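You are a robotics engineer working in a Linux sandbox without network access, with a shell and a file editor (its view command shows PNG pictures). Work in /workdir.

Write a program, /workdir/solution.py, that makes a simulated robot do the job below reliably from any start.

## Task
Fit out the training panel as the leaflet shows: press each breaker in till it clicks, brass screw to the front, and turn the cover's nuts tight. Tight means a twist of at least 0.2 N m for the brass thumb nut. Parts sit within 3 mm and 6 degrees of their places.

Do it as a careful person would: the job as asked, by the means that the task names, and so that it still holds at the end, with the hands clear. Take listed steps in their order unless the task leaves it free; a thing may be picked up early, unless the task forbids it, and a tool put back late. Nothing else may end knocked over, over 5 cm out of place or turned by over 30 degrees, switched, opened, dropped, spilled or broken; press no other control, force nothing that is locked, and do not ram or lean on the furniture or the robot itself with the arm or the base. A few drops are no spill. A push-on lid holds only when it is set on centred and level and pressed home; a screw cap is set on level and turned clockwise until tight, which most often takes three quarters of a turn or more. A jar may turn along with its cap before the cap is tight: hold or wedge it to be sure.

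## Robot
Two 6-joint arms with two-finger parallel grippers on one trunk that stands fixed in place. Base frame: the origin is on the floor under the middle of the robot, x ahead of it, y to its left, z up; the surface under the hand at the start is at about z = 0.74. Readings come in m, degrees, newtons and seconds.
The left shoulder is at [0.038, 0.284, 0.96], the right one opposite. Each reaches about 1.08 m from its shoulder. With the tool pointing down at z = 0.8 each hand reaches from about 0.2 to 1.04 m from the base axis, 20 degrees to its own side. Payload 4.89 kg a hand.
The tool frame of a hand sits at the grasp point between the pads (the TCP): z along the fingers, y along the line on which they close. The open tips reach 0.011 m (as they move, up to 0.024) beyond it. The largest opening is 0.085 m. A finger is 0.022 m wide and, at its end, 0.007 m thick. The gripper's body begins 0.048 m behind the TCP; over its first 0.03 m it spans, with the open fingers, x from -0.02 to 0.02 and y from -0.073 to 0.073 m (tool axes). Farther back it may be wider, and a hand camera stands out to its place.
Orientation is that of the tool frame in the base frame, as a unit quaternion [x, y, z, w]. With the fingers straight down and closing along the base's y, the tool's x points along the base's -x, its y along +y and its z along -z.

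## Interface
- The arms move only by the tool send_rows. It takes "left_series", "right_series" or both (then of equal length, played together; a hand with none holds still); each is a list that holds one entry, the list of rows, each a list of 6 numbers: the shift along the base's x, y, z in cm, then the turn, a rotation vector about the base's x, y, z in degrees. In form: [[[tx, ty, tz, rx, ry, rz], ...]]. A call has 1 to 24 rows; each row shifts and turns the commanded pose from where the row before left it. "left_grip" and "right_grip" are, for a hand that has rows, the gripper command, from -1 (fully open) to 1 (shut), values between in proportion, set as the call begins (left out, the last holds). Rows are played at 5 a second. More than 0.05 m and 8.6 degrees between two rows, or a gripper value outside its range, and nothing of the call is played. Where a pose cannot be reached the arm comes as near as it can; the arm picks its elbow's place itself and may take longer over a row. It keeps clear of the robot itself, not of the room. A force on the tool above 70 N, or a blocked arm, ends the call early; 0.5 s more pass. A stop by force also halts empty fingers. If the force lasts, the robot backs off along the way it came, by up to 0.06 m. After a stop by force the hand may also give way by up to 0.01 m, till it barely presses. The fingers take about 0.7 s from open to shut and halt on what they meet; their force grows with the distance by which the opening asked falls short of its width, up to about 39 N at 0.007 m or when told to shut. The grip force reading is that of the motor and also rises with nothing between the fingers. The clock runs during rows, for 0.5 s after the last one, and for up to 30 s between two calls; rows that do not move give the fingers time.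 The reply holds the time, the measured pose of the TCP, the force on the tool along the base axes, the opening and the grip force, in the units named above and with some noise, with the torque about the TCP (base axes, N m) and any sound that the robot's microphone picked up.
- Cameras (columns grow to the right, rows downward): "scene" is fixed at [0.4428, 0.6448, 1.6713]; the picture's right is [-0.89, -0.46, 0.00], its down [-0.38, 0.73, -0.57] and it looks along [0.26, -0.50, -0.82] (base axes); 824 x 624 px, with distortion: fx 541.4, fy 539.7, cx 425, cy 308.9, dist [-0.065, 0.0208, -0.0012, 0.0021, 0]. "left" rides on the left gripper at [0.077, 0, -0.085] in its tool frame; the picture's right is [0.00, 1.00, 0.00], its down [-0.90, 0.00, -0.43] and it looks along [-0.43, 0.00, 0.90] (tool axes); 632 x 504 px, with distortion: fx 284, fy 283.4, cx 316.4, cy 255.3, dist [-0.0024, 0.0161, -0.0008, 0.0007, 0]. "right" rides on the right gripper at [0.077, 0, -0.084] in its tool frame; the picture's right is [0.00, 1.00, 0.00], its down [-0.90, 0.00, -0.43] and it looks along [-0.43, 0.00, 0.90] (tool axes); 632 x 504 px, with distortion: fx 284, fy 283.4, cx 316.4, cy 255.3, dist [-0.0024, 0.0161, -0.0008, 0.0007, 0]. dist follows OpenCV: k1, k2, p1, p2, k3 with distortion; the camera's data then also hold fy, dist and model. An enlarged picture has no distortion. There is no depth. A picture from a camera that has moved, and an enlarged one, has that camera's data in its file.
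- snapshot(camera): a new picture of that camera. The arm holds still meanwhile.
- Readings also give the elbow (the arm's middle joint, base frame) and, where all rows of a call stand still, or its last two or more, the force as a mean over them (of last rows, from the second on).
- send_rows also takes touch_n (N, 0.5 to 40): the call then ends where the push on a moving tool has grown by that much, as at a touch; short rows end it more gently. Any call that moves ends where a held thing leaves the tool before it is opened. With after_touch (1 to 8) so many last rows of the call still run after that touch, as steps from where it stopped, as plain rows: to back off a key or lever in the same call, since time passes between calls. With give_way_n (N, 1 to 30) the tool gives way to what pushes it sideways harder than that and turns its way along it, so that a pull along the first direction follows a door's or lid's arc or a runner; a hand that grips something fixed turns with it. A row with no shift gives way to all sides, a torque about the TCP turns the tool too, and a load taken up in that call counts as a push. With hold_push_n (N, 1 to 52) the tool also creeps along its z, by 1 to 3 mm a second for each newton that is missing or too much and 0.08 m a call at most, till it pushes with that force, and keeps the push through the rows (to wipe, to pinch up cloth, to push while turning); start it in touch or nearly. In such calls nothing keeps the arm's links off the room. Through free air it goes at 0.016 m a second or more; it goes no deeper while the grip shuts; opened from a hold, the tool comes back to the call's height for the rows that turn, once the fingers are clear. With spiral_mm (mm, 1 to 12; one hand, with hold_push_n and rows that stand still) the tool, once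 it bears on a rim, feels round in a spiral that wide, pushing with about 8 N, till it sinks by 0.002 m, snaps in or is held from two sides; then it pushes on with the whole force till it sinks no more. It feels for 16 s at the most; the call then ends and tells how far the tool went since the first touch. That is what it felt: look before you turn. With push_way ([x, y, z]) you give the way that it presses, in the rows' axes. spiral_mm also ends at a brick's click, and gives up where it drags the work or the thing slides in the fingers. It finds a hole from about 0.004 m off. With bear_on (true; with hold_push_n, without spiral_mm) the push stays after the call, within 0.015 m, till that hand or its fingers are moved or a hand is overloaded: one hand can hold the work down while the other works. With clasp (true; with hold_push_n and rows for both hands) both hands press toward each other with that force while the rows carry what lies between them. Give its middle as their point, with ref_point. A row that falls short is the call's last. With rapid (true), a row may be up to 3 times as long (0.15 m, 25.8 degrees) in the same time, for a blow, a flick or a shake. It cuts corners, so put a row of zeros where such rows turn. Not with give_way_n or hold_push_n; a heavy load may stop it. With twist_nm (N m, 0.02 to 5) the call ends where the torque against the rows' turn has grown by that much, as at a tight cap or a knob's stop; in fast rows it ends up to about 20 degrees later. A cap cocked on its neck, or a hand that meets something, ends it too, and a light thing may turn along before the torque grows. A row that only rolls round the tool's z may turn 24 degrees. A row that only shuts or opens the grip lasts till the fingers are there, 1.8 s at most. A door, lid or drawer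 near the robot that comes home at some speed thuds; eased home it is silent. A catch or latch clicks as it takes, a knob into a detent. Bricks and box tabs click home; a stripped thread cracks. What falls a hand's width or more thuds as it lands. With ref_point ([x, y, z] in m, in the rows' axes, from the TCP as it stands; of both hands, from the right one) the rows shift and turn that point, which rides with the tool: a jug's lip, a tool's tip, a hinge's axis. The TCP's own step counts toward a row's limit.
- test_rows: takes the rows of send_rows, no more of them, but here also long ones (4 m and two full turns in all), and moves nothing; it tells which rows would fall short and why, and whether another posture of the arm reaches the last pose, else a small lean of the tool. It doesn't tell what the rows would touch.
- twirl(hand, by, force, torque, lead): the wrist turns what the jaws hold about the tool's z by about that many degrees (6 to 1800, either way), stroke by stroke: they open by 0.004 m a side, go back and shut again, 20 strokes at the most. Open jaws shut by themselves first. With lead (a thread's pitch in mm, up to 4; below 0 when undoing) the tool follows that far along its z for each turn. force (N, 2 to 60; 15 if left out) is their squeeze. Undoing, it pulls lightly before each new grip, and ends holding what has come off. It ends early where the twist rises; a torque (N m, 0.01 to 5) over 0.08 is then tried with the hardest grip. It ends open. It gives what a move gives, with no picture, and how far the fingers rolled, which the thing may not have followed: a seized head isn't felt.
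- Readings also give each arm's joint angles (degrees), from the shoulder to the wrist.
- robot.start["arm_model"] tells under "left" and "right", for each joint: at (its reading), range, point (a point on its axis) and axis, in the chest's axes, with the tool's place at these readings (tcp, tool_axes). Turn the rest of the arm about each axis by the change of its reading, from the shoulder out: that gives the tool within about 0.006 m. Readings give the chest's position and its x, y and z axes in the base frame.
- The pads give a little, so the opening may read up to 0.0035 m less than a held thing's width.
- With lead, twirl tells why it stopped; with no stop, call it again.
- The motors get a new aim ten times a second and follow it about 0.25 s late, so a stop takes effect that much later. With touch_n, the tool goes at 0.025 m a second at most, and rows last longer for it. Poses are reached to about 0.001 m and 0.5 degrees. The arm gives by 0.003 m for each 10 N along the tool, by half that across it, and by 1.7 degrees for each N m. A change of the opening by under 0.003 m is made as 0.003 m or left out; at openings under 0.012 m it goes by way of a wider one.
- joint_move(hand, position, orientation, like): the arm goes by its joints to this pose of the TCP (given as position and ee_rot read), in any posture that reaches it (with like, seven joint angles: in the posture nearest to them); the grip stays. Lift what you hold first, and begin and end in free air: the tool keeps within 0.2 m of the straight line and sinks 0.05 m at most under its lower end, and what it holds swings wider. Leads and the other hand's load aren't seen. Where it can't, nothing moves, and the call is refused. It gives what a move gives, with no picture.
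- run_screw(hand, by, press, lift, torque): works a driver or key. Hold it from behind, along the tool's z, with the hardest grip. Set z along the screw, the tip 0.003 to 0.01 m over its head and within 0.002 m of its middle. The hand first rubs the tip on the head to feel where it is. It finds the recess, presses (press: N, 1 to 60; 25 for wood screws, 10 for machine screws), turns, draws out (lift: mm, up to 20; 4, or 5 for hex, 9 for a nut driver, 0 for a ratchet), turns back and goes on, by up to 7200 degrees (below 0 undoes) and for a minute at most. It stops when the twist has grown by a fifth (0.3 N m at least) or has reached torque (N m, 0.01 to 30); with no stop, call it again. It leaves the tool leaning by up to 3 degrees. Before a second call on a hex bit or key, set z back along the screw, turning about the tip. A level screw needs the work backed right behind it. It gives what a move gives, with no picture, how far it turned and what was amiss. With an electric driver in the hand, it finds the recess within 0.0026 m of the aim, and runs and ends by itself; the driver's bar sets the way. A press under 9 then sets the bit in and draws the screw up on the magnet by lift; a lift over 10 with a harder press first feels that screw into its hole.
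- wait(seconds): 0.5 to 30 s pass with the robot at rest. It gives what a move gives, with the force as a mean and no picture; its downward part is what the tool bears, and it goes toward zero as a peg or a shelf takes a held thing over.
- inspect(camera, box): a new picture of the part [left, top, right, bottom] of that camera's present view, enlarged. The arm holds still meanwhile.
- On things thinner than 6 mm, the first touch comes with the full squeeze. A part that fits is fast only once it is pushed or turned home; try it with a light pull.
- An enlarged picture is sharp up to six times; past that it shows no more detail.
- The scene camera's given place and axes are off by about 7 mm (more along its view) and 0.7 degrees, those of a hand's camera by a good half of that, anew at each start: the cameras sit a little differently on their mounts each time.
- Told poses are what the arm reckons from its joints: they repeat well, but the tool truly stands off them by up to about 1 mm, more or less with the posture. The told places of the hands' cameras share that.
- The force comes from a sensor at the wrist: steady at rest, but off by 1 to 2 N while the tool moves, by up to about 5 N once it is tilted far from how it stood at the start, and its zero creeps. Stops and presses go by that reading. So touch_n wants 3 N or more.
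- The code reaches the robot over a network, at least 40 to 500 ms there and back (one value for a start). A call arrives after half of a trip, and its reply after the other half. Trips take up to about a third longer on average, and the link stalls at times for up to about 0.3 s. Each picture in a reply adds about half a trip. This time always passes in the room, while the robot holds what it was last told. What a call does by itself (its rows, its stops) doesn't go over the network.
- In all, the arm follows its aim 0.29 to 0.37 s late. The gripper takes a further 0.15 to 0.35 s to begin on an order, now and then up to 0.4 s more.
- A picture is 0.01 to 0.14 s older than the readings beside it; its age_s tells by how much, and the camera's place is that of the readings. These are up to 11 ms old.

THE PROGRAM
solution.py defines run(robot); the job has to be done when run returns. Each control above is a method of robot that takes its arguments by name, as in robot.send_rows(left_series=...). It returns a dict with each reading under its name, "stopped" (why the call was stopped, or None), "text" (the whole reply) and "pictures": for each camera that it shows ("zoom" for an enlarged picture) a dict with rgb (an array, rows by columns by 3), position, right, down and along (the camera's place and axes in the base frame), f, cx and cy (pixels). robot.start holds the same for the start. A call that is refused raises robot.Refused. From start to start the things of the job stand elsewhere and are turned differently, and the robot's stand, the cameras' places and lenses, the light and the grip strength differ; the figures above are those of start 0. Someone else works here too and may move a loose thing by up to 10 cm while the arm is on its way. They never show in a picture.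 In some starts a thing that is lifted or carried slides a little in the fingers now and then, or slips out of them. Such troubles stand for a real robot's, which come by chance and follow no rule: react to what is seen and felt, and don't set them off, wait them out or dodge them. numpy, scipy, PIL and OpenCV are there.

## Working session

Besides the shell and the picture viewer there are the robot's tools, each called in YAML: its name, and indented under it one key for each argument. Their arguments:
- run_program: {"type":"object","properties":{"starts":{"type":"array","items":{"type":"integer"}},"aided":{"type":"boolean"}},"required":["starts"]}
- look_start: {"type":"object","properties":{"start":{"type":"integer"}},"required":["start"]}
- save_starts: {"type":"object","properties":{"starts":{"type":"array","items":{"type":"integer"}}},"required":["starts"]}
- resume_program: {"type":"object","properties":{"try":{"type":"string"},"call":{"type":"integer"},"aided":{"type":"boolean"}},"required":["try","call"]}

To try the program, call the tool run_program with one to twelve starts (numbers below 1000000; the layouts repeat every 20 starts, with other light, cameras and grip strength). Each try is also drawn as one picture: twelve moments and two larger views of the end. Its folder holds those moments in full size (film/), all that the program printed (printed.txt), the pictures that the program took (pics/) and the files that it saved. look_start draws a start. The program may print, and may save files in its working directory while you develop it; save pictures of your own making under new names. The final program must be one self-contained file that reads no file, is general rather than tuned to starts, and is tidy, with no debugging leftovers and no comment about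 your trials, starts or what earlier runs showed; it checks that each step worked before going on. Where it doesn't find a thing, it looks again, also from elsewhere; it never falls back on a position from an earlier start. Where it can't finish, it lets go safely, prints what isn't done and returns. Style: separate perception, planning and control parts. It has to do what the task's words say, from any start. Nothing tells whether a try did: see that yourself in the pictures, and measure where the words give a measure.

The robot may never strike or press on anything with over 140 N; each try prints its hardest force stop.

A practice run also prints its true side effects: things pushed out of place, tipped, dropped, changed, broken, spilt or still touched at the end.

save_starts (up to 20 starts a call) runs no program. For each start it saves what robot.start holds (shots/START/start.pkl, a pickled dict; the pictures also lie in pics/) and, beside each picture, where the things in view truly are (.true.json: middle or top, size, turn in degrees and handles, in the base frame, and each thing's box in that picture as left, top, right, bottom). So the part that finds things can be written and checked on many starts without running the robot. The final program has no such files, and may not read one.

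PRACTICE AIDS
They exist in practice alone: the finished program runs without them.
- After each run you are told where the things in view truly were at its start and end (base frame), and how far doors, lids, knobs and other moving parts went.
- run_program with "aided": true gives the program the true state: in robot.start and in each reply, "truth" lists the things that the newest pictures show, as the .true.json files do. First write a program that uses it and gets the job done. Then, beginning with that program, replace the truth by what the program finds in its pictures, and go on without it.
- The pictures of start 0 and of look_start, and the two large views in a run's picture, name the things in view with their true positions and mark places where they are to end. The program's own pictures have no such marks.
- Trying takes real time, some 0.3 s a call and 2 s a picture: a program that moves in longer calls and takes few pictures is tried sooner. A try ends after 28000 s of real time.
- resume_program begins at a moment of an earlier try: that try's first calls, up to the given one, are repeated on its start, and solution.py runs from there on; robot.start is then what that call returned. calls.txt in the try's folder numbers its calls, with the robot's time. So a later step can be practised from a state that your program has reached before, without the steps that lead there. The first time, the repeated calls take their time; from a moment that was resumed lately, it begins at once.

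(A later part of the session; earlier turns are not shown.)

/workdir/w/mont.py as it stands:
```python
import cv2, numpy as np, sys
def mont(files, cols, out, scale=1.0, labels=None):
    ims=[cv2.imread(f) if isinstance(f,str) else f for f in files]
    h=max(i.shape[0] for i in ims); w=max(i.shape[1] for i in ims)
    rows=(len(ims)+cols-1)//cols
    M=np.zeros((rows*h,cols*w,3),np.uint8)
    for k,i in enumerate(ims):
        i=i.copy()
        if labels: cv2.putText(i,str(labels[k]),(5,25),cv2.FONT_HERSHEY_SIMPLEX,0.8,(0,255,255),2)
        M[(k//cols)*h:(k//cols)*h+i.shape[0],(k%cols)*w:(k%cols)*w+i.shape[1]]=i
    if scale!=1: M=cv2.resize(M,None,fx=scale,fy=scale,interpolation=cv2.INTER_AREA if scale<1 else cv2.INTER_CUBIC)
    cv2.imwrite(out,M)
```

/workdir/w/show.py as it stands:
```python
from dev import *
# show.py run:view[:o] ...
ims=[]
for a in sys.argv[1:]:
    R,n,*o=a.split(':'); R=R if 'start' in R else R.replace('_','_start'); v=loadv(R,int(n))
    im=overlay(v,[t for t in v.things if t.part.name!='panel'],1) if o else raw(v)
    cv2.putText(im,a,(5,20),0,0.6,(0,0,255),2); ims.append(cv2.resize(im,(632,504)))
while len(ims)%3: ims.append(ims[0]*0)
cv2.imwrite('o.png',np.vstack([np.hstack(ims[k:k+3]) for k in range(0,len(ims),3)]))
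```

```bash
cd /workdir; grep -n "twirl\|locate thumb\|FILLED thumb" runs/026_start88/log.txt | cut -c1-260; ls runs/026_start88/film | tail -4; N=$(ls runs/026_start88 | grep -c pkl); cd w; python3 show.py 026_88:$((N-1)) 026_88:$((N-5)); cd ..; for s in 84 85 86 87 88 89 90 91; do L=runs/026_start$s/log.txt; echo "== $s moves $(grep -c MOVE $L) relays $(grep MOVE $L | grep -c relay) spirals $(grep -c spiral $L) snaps $(grep -c "snap" $L) twirls $(grep -c twirl $L)"; grep "anyhow\|MISHAP" $L | cut -c1-170; grep "held" $L | awk '{for(i=1;i<=NF;i++) if($i=="support" && $(i+1)<0.75) print}' | cut -c1-150; done
```

```text
66:  50  152.8   locate thumb nut merit 0.96 share 0.15 moved [-0.1 -0.4 -0.3] [-0.3 -0.1  0. ]
409: 274  667.2   locate thumb nut merit 0.91 share 1.00 moved [ 0.1  0.3 -1.1] [ 0.   1.6 -0. ]
410: 274  667.2   locate thumb nut merit 0.99 share 1.00 moved [-0.1  0.1 -2.9] [ 0.  -0.1 -0. ]
427: 287  758.7     l twirl 0 {'hand': 'left', 'by': 1800, 'lead': 1.0, 'torque': 0.3} at [ 0.3 62.4 93.6] F [-0.2  0.4 -0.6] w 39.3   ['fingers rolled: 1060.0', 'strokes: 7']
428: 288  823.8     l twirl 0 {'hand': 'left', 'by': 1800, 'lead': 1.0, 'torque': 0.3} at [ 0.6 61.8 92.4] F [-0.3  0.3 -0.5] w 37.2   ['fingers rolled: 900.0', 'strokes: 6']
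429: 289  860.1     l twirl 0 {'hand': 'left', 'by': 1800, 'lead': 1.0, 'torque': 0.3} at [ 0.5 61.7 92.3] F [-0.2  0.4 -0.4] w 36.5  the twist at the wrist rose to the torque asked for ['fingers rolled: 200.0', 'strokes: 4']
434: 292  863.9   locate thumb nut merit 0.82 share 1.00 moved [-0.2  0.   0.2] [-0.   0.6  0. ]
435: 292  863.9 FILLED thumb nut
439: 294  868.7   locate thumb nut merit 0.92 share 1.00 moved [ 0.1 -0.3  2.2] [-0.1  1.8  0.1]
457: 308  961.5     l twirl 0 {'hand': 'left', 'by': 1800, 'lead': 1.0, 'torque': 0.3} at [  0.3 -61.1  92. ] F [-0.3  0.7 -0.7] w 36.5   ['fingers rolled: 1070.0', 'strokes: 7']
458: 309 1027.5     l twirl 0 {'hand': 'left', 'by': 1800, 'lead': 1.0, 'torque': 0.3} at [  0.1 -61.4  89.4] F [-0.2  0.5  0.1] w 36.5   ['fingers rolled: 900.0', 'strokes: 6']
459: 310 1063.0     l twirl 0 {'hand': 'left', 'by': 1800, 'lead': 1.0, 'torque': 0.3} at [  0.1 -62.1  89. ] F [-0.1  0.5  0. ] w 36.5  the twist at the wrist rose to the torque asked for ['fingers rolled: 201.0', 'strokes: 4']
464: 313 1066.8   locate thumb nut merit 0.83 share 1.00 moved [-0.4  0.3  1.4] [-0.6 -0.6 -0. ]
465: 313 1066.8 FILLED thumb nut
08_461s.png
09_604s.png
10_824s.png
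11_1072s.png
== 84 moves 14 relays 0 spirals 0 snaps 9 twirls 6
== 85 moves 16 relays 1 spirals 0 snaps 9 twirls 6
  71  199.4 MISHAP ('the fingers did not close on the ground bar',)
 100  252.2 anyhow ground bar 22s [423.1 204.4 740.6] [35, 36, 37, 38] (0.81, array([466.2, 125.1, 753.5]), 'panel', array([ 141.3, -115.6,   12.7]), 'tilt', 0)
== 86 moves 17 relays 3 spirals 0 snaps 9 twirls 6
  57  164.4 anyhow red breaker 19s [ 695.  -365.9  741.1] [22, 23, 24, 25] (0.62, array([ 694.8, -365.8,  783.2]), 'panel', array([-430.3,  -87.6,   42.2]), 'tilt', 0)
 219  567.5 anyhow red breaker 26s [ 660.  -212.1  741.1] [59, 60, 61, 62] (0.66, array([ 660.2, -213.6,  783.2]), 'panel', array([-294.1,  -10.7,   42.7]), 'tilt', 0)
== 87 moves 14 relays 0 spirals 0 snaps 9 twirls 6
== 88 moves 14 relays 0 spirals 0 snaps 9 twirls 6
== 89 moves 15 relays 1 spirals 0 snaps 9 twirls 6
== 90 moves 17 relays 3 spirals 0 snaps 9 twirls 6
  57  176.1 anyhow blue breaker 19s [ 588.9 -360.2  740.7] [22, 23, 24, 25] (0.75, array([ 583.8, -360.1,  782.8]), 'panel', array([-177.5,  387.6,   42.1]), 'tilt', 0)
== 91 moves 16 relays 1 spirals 0 snaps 9 twirls 6
 111  284.1 anyhow main breaker 28s [600.  -60.1 740.5] [33, 34, 35, 36] (0.71, array([599.5, -60. , 773.3]), 'panel', array([  84.1, -171.2,   31.8]), 'tilt', 0)
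```

View /workdir/w/o.png

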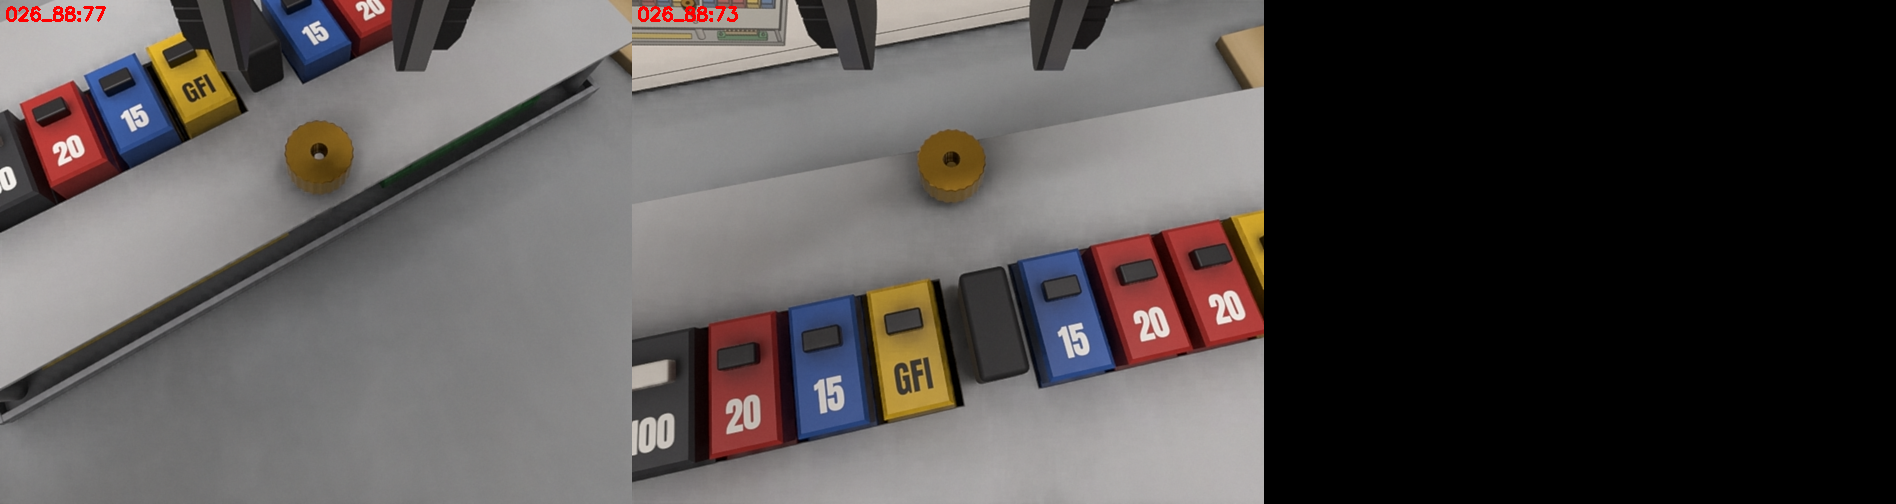

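View /workdir/runs/026_start88/film.png

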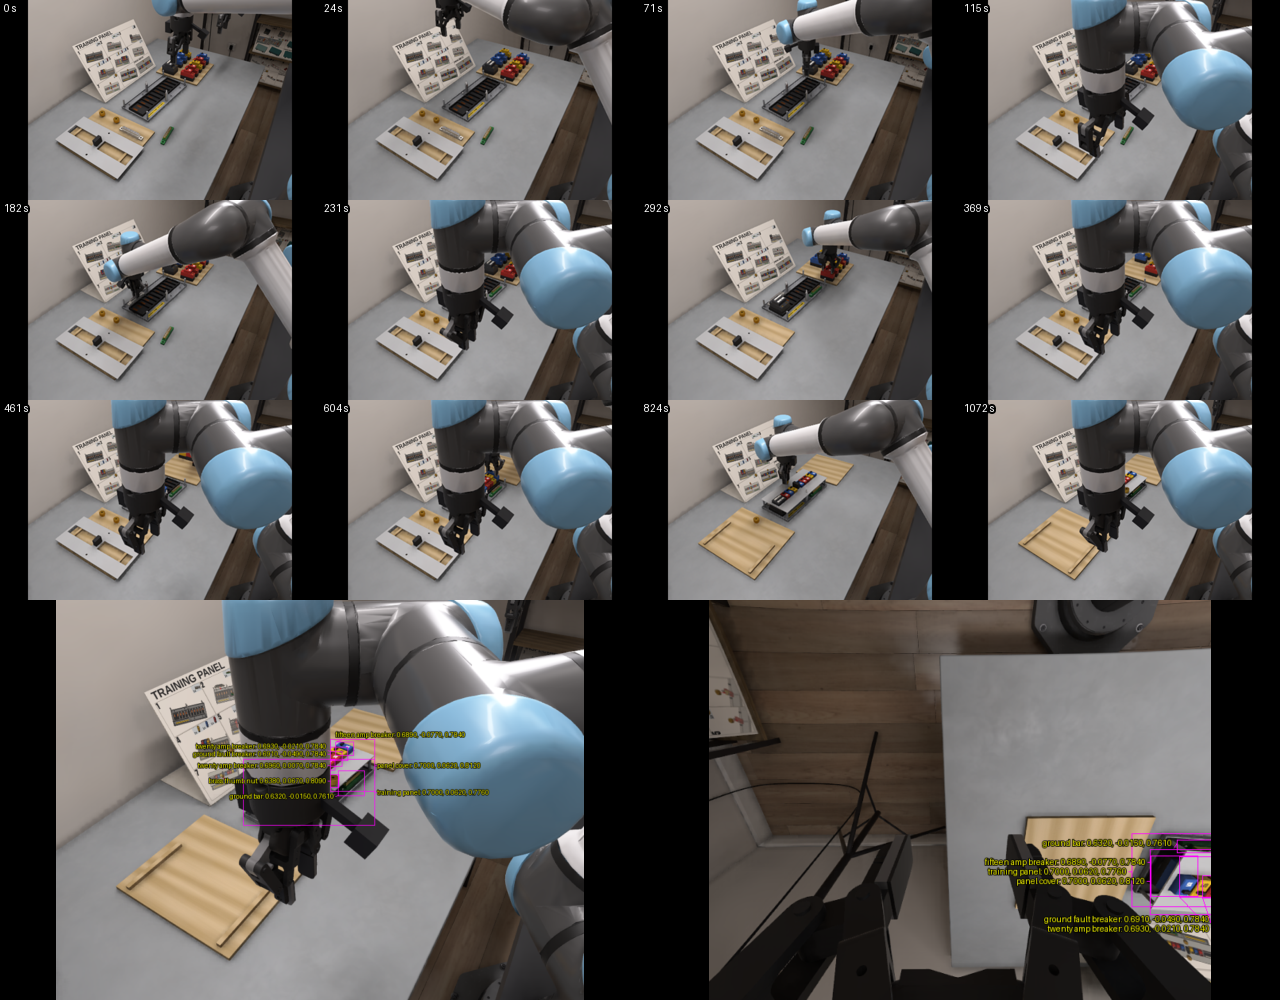

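run_program:
  starts: [92,93,94,95,96,97,98,99]

```text
start 92: the program ran to its end; ended at 1172 s after 338 calls; force stops 0; side effects: none; picture: runs/027_start92/film.png
truly, at the start (base frame, m): training panel middle [0.613, 0.06, 0.776], turned 84.0 degrees; neutral bar middle [0.584, 0.331, 0.762], turned -179.0 degrees; ground bar middle [0.596, 0.282, 0.762], turned 6.0 degrees; panel cover middle [0.655, 0.444, 0.774], turned 6.0 degrees; main breaker middle [0.703, -0.168, 0.783], turned -90.0 degrees; twenty amp breaker middle [0.583, -0.204, 0.783], turned -90.0 degrees; fifteen amp breaker middle [0.703, -0.302, 0.783], turned -90.0 degrees; ground fault breaker middle [0.703, -0.358, 0.783], turned -90.0 degrees; fifteen amp breaker middle [0.703, -0.246, 0.783], turned -90.0 degrees; twenty amp breaker middle [0.583, -0.308, 0.783], turned -90.0 degrees; twenty amp breaker middle [0.583, -0.152, 0.783], turned -90.0 degrees; ground fault breaker middle [0.594, -0.251, 0.783], turned 81.0 degrees; fifteen amp breaker middle [0.583, -0.36, 0.783], turned -90.0 degrees; brass thumb nut middle [0.703, 0.314, 0.759], turned -84.0 degrees; brass thumb nut middle [0.773, 0.321, 0.759], turned -84.0 degrees; breaker board middle [0.645, -0.256, 0.744], turned -90.0 degrees
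truly, at the end (base frame, m): training panel middle [0.613, 0.06, 0.776], turned 84.0 degrees; neutral bar middle [0.542, -0.015, 0.761], turned 84.0 degrees; ground bar middle [0.684, 0.135, 0.761], turned -96.0 degrees; panel cover middle [0.614, 0.06, 0.812], turned -97.0 degrees; main breaker middle [0.599, -0.065, 0.784], turned 83.0 degrees; twenty amp breaker middle [0.619, 0.116, 0.784], turned 84.0 degrees; fifteen amp breaker middle [0.616, 0.088, 0.784], turned 83.0 degrees; ground fault breaker middle [0.61, 0.032, 0.784], turned 84.0 degrees; fifteen amp breaker middle [0.629, 0.199, 0.784], turned 83.0 degrees; twenty amp breaker middle [0.604, -0.023, 0.784], turned 83.0 degrees; twenty amp breaker middle [0.622, 0.144, 0.784], turned 83.0 degrees; ground fault breaker middle [0.625, 0.172, 0.784], turned 83.0 degrees; fifteen amp breaker middle [0.607, 0.005, 0.784], turned 83.0 degrees; brass thumb nut middle [0.551, 0.067, 0.809], turned -121.0 degrees; brass thumb nut middle [0.675, 0.053, 0.809], turned -118.0 degrees; cover board middle [0.66, 0.396, 0.749], turned -84.0 degrees
The panel is fitted out.

start 93: the program ran to its end; ended at 1445 s after 429 calls; force stops 0; side effects: none; picture: runs/027_start93/film.png
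truly, at the start (base frame, m): training panel middle [0.617, -0.034, 0.776], turned -94.0 degrees; neutral bar middle [0.378, 0.141, 0.753], turned 67.0 degrees; ground bar middle [0.517, 0.201, 0.762], turned 75.0 degrees; panel cover middle [0.625, 0.344, 0.774], turned 0.0 degrees; main breaker middle [0.653, -0.268, 0.783], turned -90.0 degrees; twenty amp breaker middle [0.533, -0.304, 0.783], turned -90.0 degrees; fifteen amp breaker middle [0.653, -0.402, 0.783], turned -90.0 degrees; ground fault breaker middle [0.653, -0.458, 0.783], turned -90.0 degrees; fifteen amp breaker middle [0.653, -0.346, 0.783], turned -90.0 degrees; twenty amp breaker middle [0.533, -0.408, 0.783], turned -90.0 degrees; twenty amp breaker middle [0.533, -0.252, 0.783], turned -90.0 degrees; ground fault breaker middle [0.533, -0.356, 0.783], turned -90.0 degrees; fifteen amp breaker middle [0.511, -0.48, 0.761], turned -116.0 degrees; brass thumb nut middle [0.64, 0.219, 0.759], turned 159.0 degrees; brass thumb nut middle [0.73, 0.21, 0.759], turned -90.0 degrees; cover board middle [0.625, 0.296, 0.749], turned -90.0 degrees
truly, at the end (base frame, m): training panel middle [0.617, -0.034, 0.776], turned -94.0 degrees; neutral bar middle [0.685, 0.043, 0.761], turned -94.0 degrees; ground bar middle [0.55, -0.112, 0.761], turned 86.0 degrees; panel cover middle [0.617, -0.034, 0.812], turned -94.0 degrees; main breaker middle [0.626, 0.091, 0.784], turned -94.0 degrees; twenty amp breaker middle [0.613, -0.09, 0.784], turned -94.0 degrees; fifteen amp breaker middle [0.615, -0.062, 0.784], turned -94.0 degrees; ground fault breaker middle [0.609, -0.146, 0.784], turned -94.0 degrees; fifteen amp breaker middle [0.621, 0.021, 0.784], turned -94.0 degrees; twenty amp breaker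 middle [0.611, -0.118, 0.784], turned -94.0 degrees; twenty amp breaker middle [0.623, 0.049, 0.784], turned -94.0 degrees; ground fault breaker middle [0.619, -0.007, 0.784], turned -94.0 degrees; fifteen amp breaker middle [0.607, -0.174, 0.784], turned -94.0 degrees; brass thumb nut middle [0.679, -0.039, 0.809], turned 125.0 degrees; brass thumb nut middle [0.555, -0.03, 0.809], turned -101.0 degrees; breaker board middle [0.595, -0.356, 0.744], turned -90.0 degrees
Looking again: the fingers did not close on the neutral bar.
Looking again: the red breaker slipped from the grip.
The panel is fitted out.

start 94: the program ran to its end; ended at 1288 s after 405 calls; force stops 0; side effects: none; picture: runs/027_start94/film.png
truly, at the start (base frame, m): training panel middle [0.748, 0.067, 0.776], turned -88.0 degrees; neutral bar middle [0.752, 0.335, 0.762], turned -179.0 degrees; ground bar middle [0.748, 0.281, 0.762], turned 4.0 degrees; panel cover middle [0.812, 0.442, 0.774], turned 4.0 degrees; main breaker middle [0.866, -0.183, 0.783], turned -93.0 degrees; twenty amp breaker middle [0.744, -0.214, 0.783], turned -93.0 degrees; fifteen amp breaker middle [0.86, -0.317, 0.783], turned -93.0 degrees; ground fault breaker middle [0.872, -0.378, 0.761], turned 20.0 degrees; fifteen amp breaker middle [0.862, -0.261, 0.783], turned -93.0 degrees; twenty amp breaker middle [0.74, -0.318, 0.783], turned -93.0 degrees; twenty amp breaker middle [0.746, -0.162, 0.783], turned -93.0 degrees; ground fault breaker middle [0.742, -0.266, 0.783], turned -93.0 degrees; fifteen amp breaker middle [0.737, -0.37, 0.783], turned -93.0 degrees; brass thumb nut middle [0.856, 0.311, 0.759], turned -86.0 degrees; brass thumb nut middle [0.936, 0.306,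 0.759], turned 42.0 degrees
truly, at the end (base frame, m): training panel middle [0.748, 0.067, 0.776], turned -88.0 degrees; neutral bar middle [0.808, 0.151, 0.761], turned 91.0 degrees; ground bar middle [0.689, -0.017, 0.761], turned -88.0 degrees; panel cover middle [0.749, 0.068, 0.812], turned -88.0 degrees; main breaker middle [0.745, 0.193, 0.784], turned -89.0 degrees; twenty amp breaker middle [0.75, 0.011, 0.784], turned -88.0 degrees; fifteen amp breaker middle [0.749, 0.039, 0.784], turned -88.0 degrees; ground fault breaker middle [0.752, -0.045, 0.784], turned -88.0 degrees; fifteen amp breaker middle [0.747, 0.123, 0.784], turned -88.0 degrees; twenty amp breaker middle [0.751, -0.017, 0.784], turned -88.0 degrees; twenty amp breaker middle [0.746, 0.151, 0.784], turned -88.0 degrees; ground fault breaker middle [0.747, 0.095, 0.784], turned -88.0 degrees; fifteen amp breaker middle [0.752, -0.073, 0.784], turned -88.0 degrees; brass thumb nut middle [0.81, 0.069, 0.809], turned -95.0 degrees; brass thumb nut middle [0.686, 0.065, 0.809], turned 26.0 degrees
Looking again: the yellow breaker slipped from the grip.
The panel is fitted out.

start 95: the program ran to its end; ended at 1314 s after 365 calls; force stops 0; side effects: none; picture: runs/027_start95/film.png
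truly, at the start (base frame, m): training panel middle [0.606, 0.019, 0.776], turned 127.0 degrees; neutral bar middle [0.6, 0.282, 0.762], turned 0.0 degrees; ground bar middle [0.511, 0.252, 0.76], turned -178.0 degrees; panel cover middle [0.675, 0.394, 0.774], turned 0.0 degrees; main breaker middle [0.694, -0.247, 0.783], turned -84.0 degrees; twenty amp breaker middle [0.578, -0.294, 0.783], turned -84.0 degrees; fifteen amp breaker middle [0.707, -0.38, 0.783], turned -84.0 degrees; ground fault breaker middle [0.712, -0.436, 0.783], turned -84.0 degrees; fifteen amp breaker middle [0.701, -0.325, 0.783], turned -84.0 degrees; twenty amp breaker middle [0.561, -0.402, 0.761], turned -108.0 degrees; twenty amp breaker middle [0.573, -0.243, 0.783], turned -84.0 degrees; ground fault breaker middle [0.583, -0.346, 0.783], turned -84.0 degrees; fifteen amp breaker middle [0.593, -0.45, 0.783], turned -84.0 degrees; brass thumb nut middle [0.71, 0.26, 0.759], turned -90.0 degrees; brass thumb nut middle [0.762, 0.266, 0.759], turned 159.0 degrees; breaker board middle [0.645, -0.34, 0.744], turned -84.0 degrees
truly, at the end (base frame, m): training panel middle [0.606, 0.019, 0.776], turned 127.0 degrees; neutral bar middle [0.606, -0.083, 0.761], turned -53.0 degrees; ground bar middle [0.606, 0.122, 0.761], turned 127.0 degrees; panel cover middle [0.606, 0.019, 0.812], turned -53.0 degrees; main breaker middle [0.682, -0.081, 0.784], turned 128.0 degrees; twenty amp breaker middle [0.572, 0.064, 0.784], turned 127.0 degrees; fifteen amp breaker middle [0.589, 0.041, 0.784], turned 127.0 degrees; ground fault breaker middle [0.623, -0.003, 0.784], turned 127.0 degrees; fifteen amp breaker middle [0.521, 0.131, 0.784], turned 127.0 degrees; twenty amp breaker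 middle [0.555, 0.086, 0.784], turned 127.0 degrees; twenty amp breaker middle [0.657, -0.048, 0.784], turned 128.0 degrees; ground fault breaker middle [0.538, 0.108, 0.784], turned 127.0 degrees; fifteen amp breaker middle [0.64, -0.025, 0.784], turned 127.0 degrees; brass thumb nut middle [0.557, -0.018, 0.809], turned -175.0 degrees; brass thumb nut middle [0.655, 0.057, 0.809], turned 84.0 degrees; folded blue t-shirt middle [0.453, 0.806, 0.769], turned -89.0 degrees
The panel is fitted out.

start 96: the program ran to its end; ended at 1900 s after 553 calls; force stops 0; side effects: none; picture: runs/027_start96/film.png
truly, at the start (base frame, m): training panel middle [0.733, -0.018, 0.776], turned -91.0 degrees; neutral bar middle [0.7, 0.232, 0.762], turned 0.0 degrees; ground bar middle [0.7, 0.188, 0.762], turned 0.0 degrees; panel cover middle [0.775, 0.344, 0.774], turned 0.0 degrees; main breaker middle [0.837, -0.296, 0.775], turned -27.0 degrees; twenty amp breaker middle [0.689, -0.299, 0.783], turned -101.0 degrees; fifteen amp breaker middle [0.788, -0.417, 0.783], turned -101.0 degrees; ground fault breaker middle [0.778, -0.472, 0.783], turned -101.0 degrees; fifteen amp breaker middle [0.799, -0.362, 0.783], turned -101.0 degrees; twenty amp breaker middle [0.669, -0.401, 0.783], turned -101.0 degrees; twenty amp breaker middle [0.698, -0.247, 0.783], turned -101.0 degrees; ground fault breaker middle [0.679, -0.35, 0.783], turned -101.0 degrees; fifteen amp breaker middle [0.66, -0.452, 0.783], turned -101.0 degrees; brass thumb nut middle [0.81, 0.21, 0.759], turned -90.0 degrees; brass thumb nut middle [0.88, 0.21, 0.759], turned -90.0 degrees; breaker board middle [0.74, -0.361, 0.744], turned -101.0 degrees
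truly, at the end (base frame, m): training panel middle [0.733, -0.018, 0.776], turned -91.0 degrees; neutral bar middle [0.797, 0.062, 0.761], turned -91.0 degrees; ground bar middle [0.67, -0.099, 0.761], turned -91.0 degrees; panel cover middle [0.733, -0.018, 0.812], turned -91.0 degrees; main breaker middle [0.736, 0.108, 0.784], turned -91.0 degrees; twenty amp breaker middle [0.732, -0.074, 0.784], turned -91.0 degrees; fifteen amp breaker middle [0.731, -0.158, 0.784], turned -91.0 degrees; ground fault breaker middle [0.731, -0.13, 0.784], turned -91.0 degrees; fifteen amp breaker middle [0.735, 0.038, 0.784], turned -91.0 degrees; twenty amp breaker middle [0.735, 0.066, 0.784], turned -91.0 degrees; twenty amp breaker middle [0.732, -0.102, 0.784], turned -91.0 degrees; ground fault breaker middle [0.734, 0.01, 0.784], turned -91.0 degrees; fifteen amp breaker middle [0.733, -0.046, 0.784], turned -91.0 degrees; brass thumb nut middle [0.671, -0.017, 0.809], turned -131.0 degrees; brass thumb nut middle [0.795, -0.019, 0.809], turned -113.0 degrees; folded blue t-shirt middle [0.554, 0.756, 0.769], turned -89.0 degrees
Looking again: the neutral bar slipped from the grip.
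Looking again: the main breaker slipped from the grip.
Looking again: the red breaker slipped from the grip.
Looking again: the blue breaker slipped from the grip.
The panel is fitted out.

start 97: the program ran to its end; ended at 1029 s after 318 calls; force stops 0; side effects: none; picture: runs/027_start97/film.png
truly, at the start (base frame, m): training panel middle [0.673, -0.081, 0.776], turned -19.0 degrees; neutral bar middle [0.651, 0.149, 0.762], turned 4.0 degrees; ground bar middle [0.613, 0.1, 0.762], turned -160.0 degrees; panel cover middle [0.716, 0.278, 0.774], turned 3.0 degrees; main breaker middle [0.76, -0.352, 0.783], turned -99.0 degrees; twenty amp breaker middle [0.636, -0.37, 0.783], turned -99.0 degrees; fifteen amp breaker middle [0.74, -0.485, 0.783], turned -99.0 degrees; ground fault breaker middle [0.732, -0.54, 0.783], turned -99.0 degrees; fifteen amp breaker middle [0.748, -0.429, 0.783], turned -99.0 degrees; twenty amp breaker middle [0.62, -0.473, 0.783], turned -99.0 degrees; twenty amp breaker middle [0.644, -0.318, 0.783], turned -99.0 degrees; ground fault breaker middle [0.628, -0.421, 0.783], turned -99.0 degrees; fifteen amp breaker middle [0.613, -0.524, 0.783], turned -99.0 degrees; brass thumb nut middle [0.758, 0.146, 0.759], turned -87.0 degrees; brass thumb nut middle [0.828, 0.15, 0.759], turned -87.0 degrees; breaker board middle [0.69, -0.431, 0.744], turned -99.0 degrees
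truly, at the end (base frame, m): training panel middle [0.673, -0.081, 0.776], turned -19.0 degrees; neutral bar middle [0.616, 0.004, 0.761], turned -19.0 degrees; ground bar middle [0.73, -0.166, 0.761], turned 161.0 degrees; panel cover middle [0.674, -0.081, 0.812], turned -19.0 degrees; main breaker middle [0.554, -0.04, 0.784], turned -19.0 degrees; twenty amp breaker middle [0.753, -0.108, 0.784], turned -19.0 degrees; fifteen amp breaker middle [0.7, -0.09, 0.784], turned -20.0 degrees; ground fault breaker middle [0.647, -0.072, 0.784], turned -20.0 degrees; fifteen amp breaker middle [0.805, -0.127, 0.784], turned -19.0 degrees; twenty amp breaker middle [0.594, -0.053, 0.784], turned -19.0 degrees; twenty amp breaker middle [0.726, -0.099, 0.784], turned -19.0 degrees; ground fault breaker middle [0.779, -0.118, 0.784], turned -19.0 degrees; fifteen amp breaker middle [0.62, -0.063, 0.784], turned -19.0 degrees; brass thumb nut middle [0.694, -0.022, 0.809], turned -117.0 degrees; brass thumb nut middle [0.653, -0.14, 0.809], turned -135.0 degrees; folded blue t-shirt middle [0.52, 0.711, 0.749], turned -91.0 degrees
The panel is fitted out.

start 98: the program ran to its end; ended at 1160 s after 362 calls; force stops 0; side effects: none; picture: runs/027_start98/film.png
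truly, at the start (base frame, m): training panel middle [0.712, 0.091, 0.776], turned 7.0 degrees; neutral bar middle [0.698, 0.312, 0.762], turned 1.0 degrees; ground bar middle [0.669, 0.253, 0.762], turned -12.0 degrees; panel cover middle [0.771, 0.426, 0.774], turned 1.0 degrees; main breaker middle [0.802, -0.181, 0.783], turned -86.0 degrees; twenty amp breaker middle [0.685, -0.226, 0.783], turned -86.0 degrees; fifteen amp breaker middle [0.812, -0.315, 0.783], turned -86.0 degrees; ground fault breaker middle [0.816, -0.371, 0.783], turned -86.0 degrees; fifteen amp breaker middle [0.808, -0.259, 0.783], turned -86.0 degrees; twenty amp breaker middle [0.693, -0.33, 0.783], turned -86.0 degrees; twenty amp breaker middle [0.682, -0.174, 0.783], turned -86.0 degrees; ground fault breaker middle [0.689, -0.278, 0.783], turned -86.0 degrees; fifteen amp breaker middle [0.697, -0.382, 0.783], turned -86.0 degrees; brass thumb nut middle [0.806, 0.302, 0.759], turned -60.0 degrees; brass thumb nut middle [0.878, 0.294, 0.759], turned -89.0 degrees; breaker board middle [0.751, -0.273, 0.744], turned -86.0 degrees
truly, at the end (base frame, m): training panel middle [0.712, 0.091, 0.776], turned 7.0 degrees; neutral bar middle [0.623, 0.143, 0.761], turned 7.0 degrees; ground bar middle [0.801, 0.039, 0.761], turned 7.0 degrees; panel cover middle [0.713, 0.09, 0.812], turned 7.0 degrees; main breaker middle [0.587, 0.076, 0.784], turned 6.0 degrees; twenty amp breaker middle [0.796, 0.101, 0.784], turned 7.0 degrees; fifteen amp breaker middle [0.74, 0.094, 0.784], turned 7.0 degrees; ground fault breaker middle [0.684, 0.088, 0.784], turned 7.0 degrees; fifteen amp breaker middle [0.851, 0.108, 0.784], turned 6.0 degrees; twenty amp breaker middle [0.629, 0.081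, 0.784], turned 7.0 degrees; twenty amp breaker middle [0.768, 0.098, 0.784], turned 7.0 degrees; ground fault breaker middle [0.823, 0.104, 0.784], turned 7.0 degrees; fifteen amp breaker middle [0.657, 0.085, 0.784], turned 7.0 degrees; brass thumb nut middle [0.705, 0.153, 0.809], turned -74.0 degrees; brass thumb nut middle [0.719, 0.03, 0.809], turned -88.0 degrees
The panel is fitted out.

start 99: the program ran to its end; ended at 1260 s after 397 calls; force stops 0; side effects: none; picture: runs/027_start99/film.png
truly, at the start (base frame, m): training panel middle [0.759, 0.061, 0.776], turned -94.0 degrees; neutral bar middle [0.732, 0.325, 0.762], turned -3.0 degrees; ground bar middle [0.73, 0.281, 0.762], turned -3.0 degrees; panel cover middle [0.813, 0.433, 0.774], turned -3.0 degrees; main breaker middle [0.853, -0.168, 0.783], turned -90.0 degrees; twenty amp breaker middle [0.733, -0.204, 0.783], turned -90.0 degrees; fifteen amp breaker middle [0.853, -0.302, 0.783], turned -90.0 degrees; ground fault breaker middle [0.853, -0.358, 0.783], turned -90.0 degrees; fifteen amp breaker middle [0.853, -0.246, 0.783], turned -90.0 degrees; twenty amp breaker middle [0.733, -0.308, 0.783], turned -90.0 degrees; twenty amp breaker middle [0.733, -0.152, 0.783], turned -90.0 degrees; ground fault breaker middle [0.733, -0.256, 0.783], turned -90.0 degrees; fifteen amp breaker middle [0.733, -0.36, 0.783], turned -90.0 degrees; brass thumb nut middle [0.859, 0.291, 0.759], turned 139.0 degrees; brass thumb nut middle [0.92, 0.267, 0.759], turned 157.0 degrees; breaker board middle [0.795, -0.256, 0.744], turned -90.0 degrees
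truly, at the end (base frame, m): training panel middle [0.759, 0.061, 0.776], turned -94.0 degrees; neutral bar middle [0.827, 0.138, 0.761], turned -94.0 degrees; ground bar middle [0.691, -0.016, 0.761], turned -94.0 degrees; panel cover middle [0.759, 0.061, 0.812], turned -94.0 degrees; main breaker middle [0.768, 0.187, 0.784], turned -94.0 degrees; twenty amp breaker middle [0.753, -0.023, 0.784], turned -94.0 degrees; fifteen amp breaker middle [0.757, 0.033, 0.784], turned -94.0 degrees; ground fault breaker middle [0.751, -0.051, 0.784], turned -94.0 degrees; fifteen amp breaker middle [0.763, 0.117, 0.784], turned -94.0 degrees; twenty amp breaker middle [0.755, 0.005, 0.784], turned -94.0 degrees; twenty amp breaker middle [0.765, 0.145, 0.784], turned -94.0 degrees; ground fault breaker middle [0.761, 0.089, 0.784], turned -94.0 degrees; fifteen amp breaker middle [0.749, -0.079, 0.784], turned -94.0 degrees; brass thumb nut middle [0.821, 0.056, 0.809], turned 100.0 degrees; brass thumb nut middle [0.697, 0.065, 0.809], turned 112.0 degrees
Looking again: the main breaker slipped from the grip.
Looking again: the red breaker slipped from the grip.
The panel is fitted out.
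```

```bash
cd /workdir; python3 - <<'E'
import json,glob
for f in glob.glob('/workdir/shots/17/pics/000_*.true.json')+glob.glob('/workdir/shots/7/pics/000_*.true.json')+glob.glob('/workdir/shots/16/pics/000_*.true.json'):
    for t in json.load(open(f))['things']:
        if 'shirt' in t['name']: print(f[9:],{k:t[k] for k in t if k!='handles'})
E
cd w; python3 - <<'E'
from mont import mont
import glob
F=sorted(glob.glob('/workdir/runs/027_start97/film/*.png')); print([f.split('/')[-1] for f in F])
mont([F[0],F[-1]],2,'o.png',0.9)
E
```

```text
['00_0s.png', '01_23s.png', '02_79s.png', '03_107s.png', '04_182s.png', '05_229s.png', '06_301s.png', '07_379s.png', '08_469s.png', '09_583s.png', '10_789s.png', '11_1029s.png']
```

View /workdir/w/o.png

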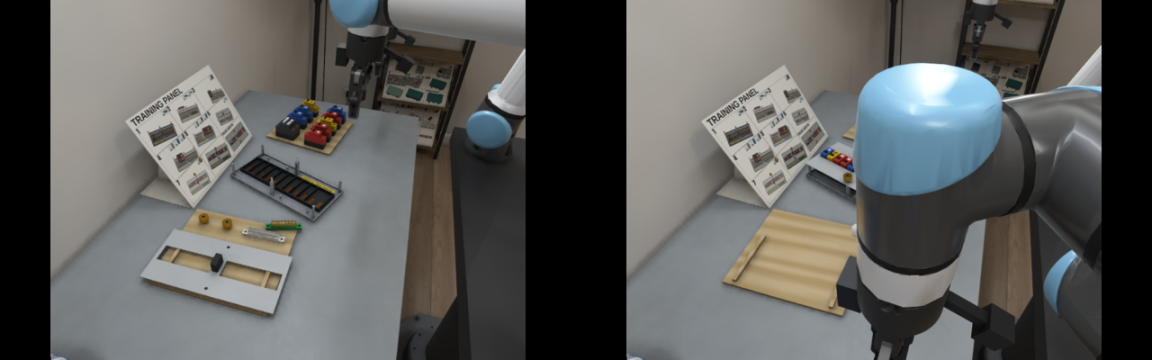

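```bash
cd /workdir; cat w/build.sh; w/build.sh; md5sum solution.py; wc -l solution.py; python -m pyflakes solution.py 2>&1 | head; grep -n -i -E "debug|truth|start [0-9]|trial|open\(|pickle|imwrite|TODO|XXX" solution.py | head -20
```

```text
#!/bin/bash
cd /workdir
cat src/*.py > solution.py
for f in "$@"; do cat w/$f.py >> solution.py; done
python3 -m pyflakes solution.py 2>/dev/null; python3 -c "import ast;ast.parse(open('solution.py').read())"; wc -l solution.py
2008 solution.py
110d9c1b70d83b1b4a6f8ed0c1e77a26  solution.py
2008 solution.py
python3.13: No module named pyflakes
```

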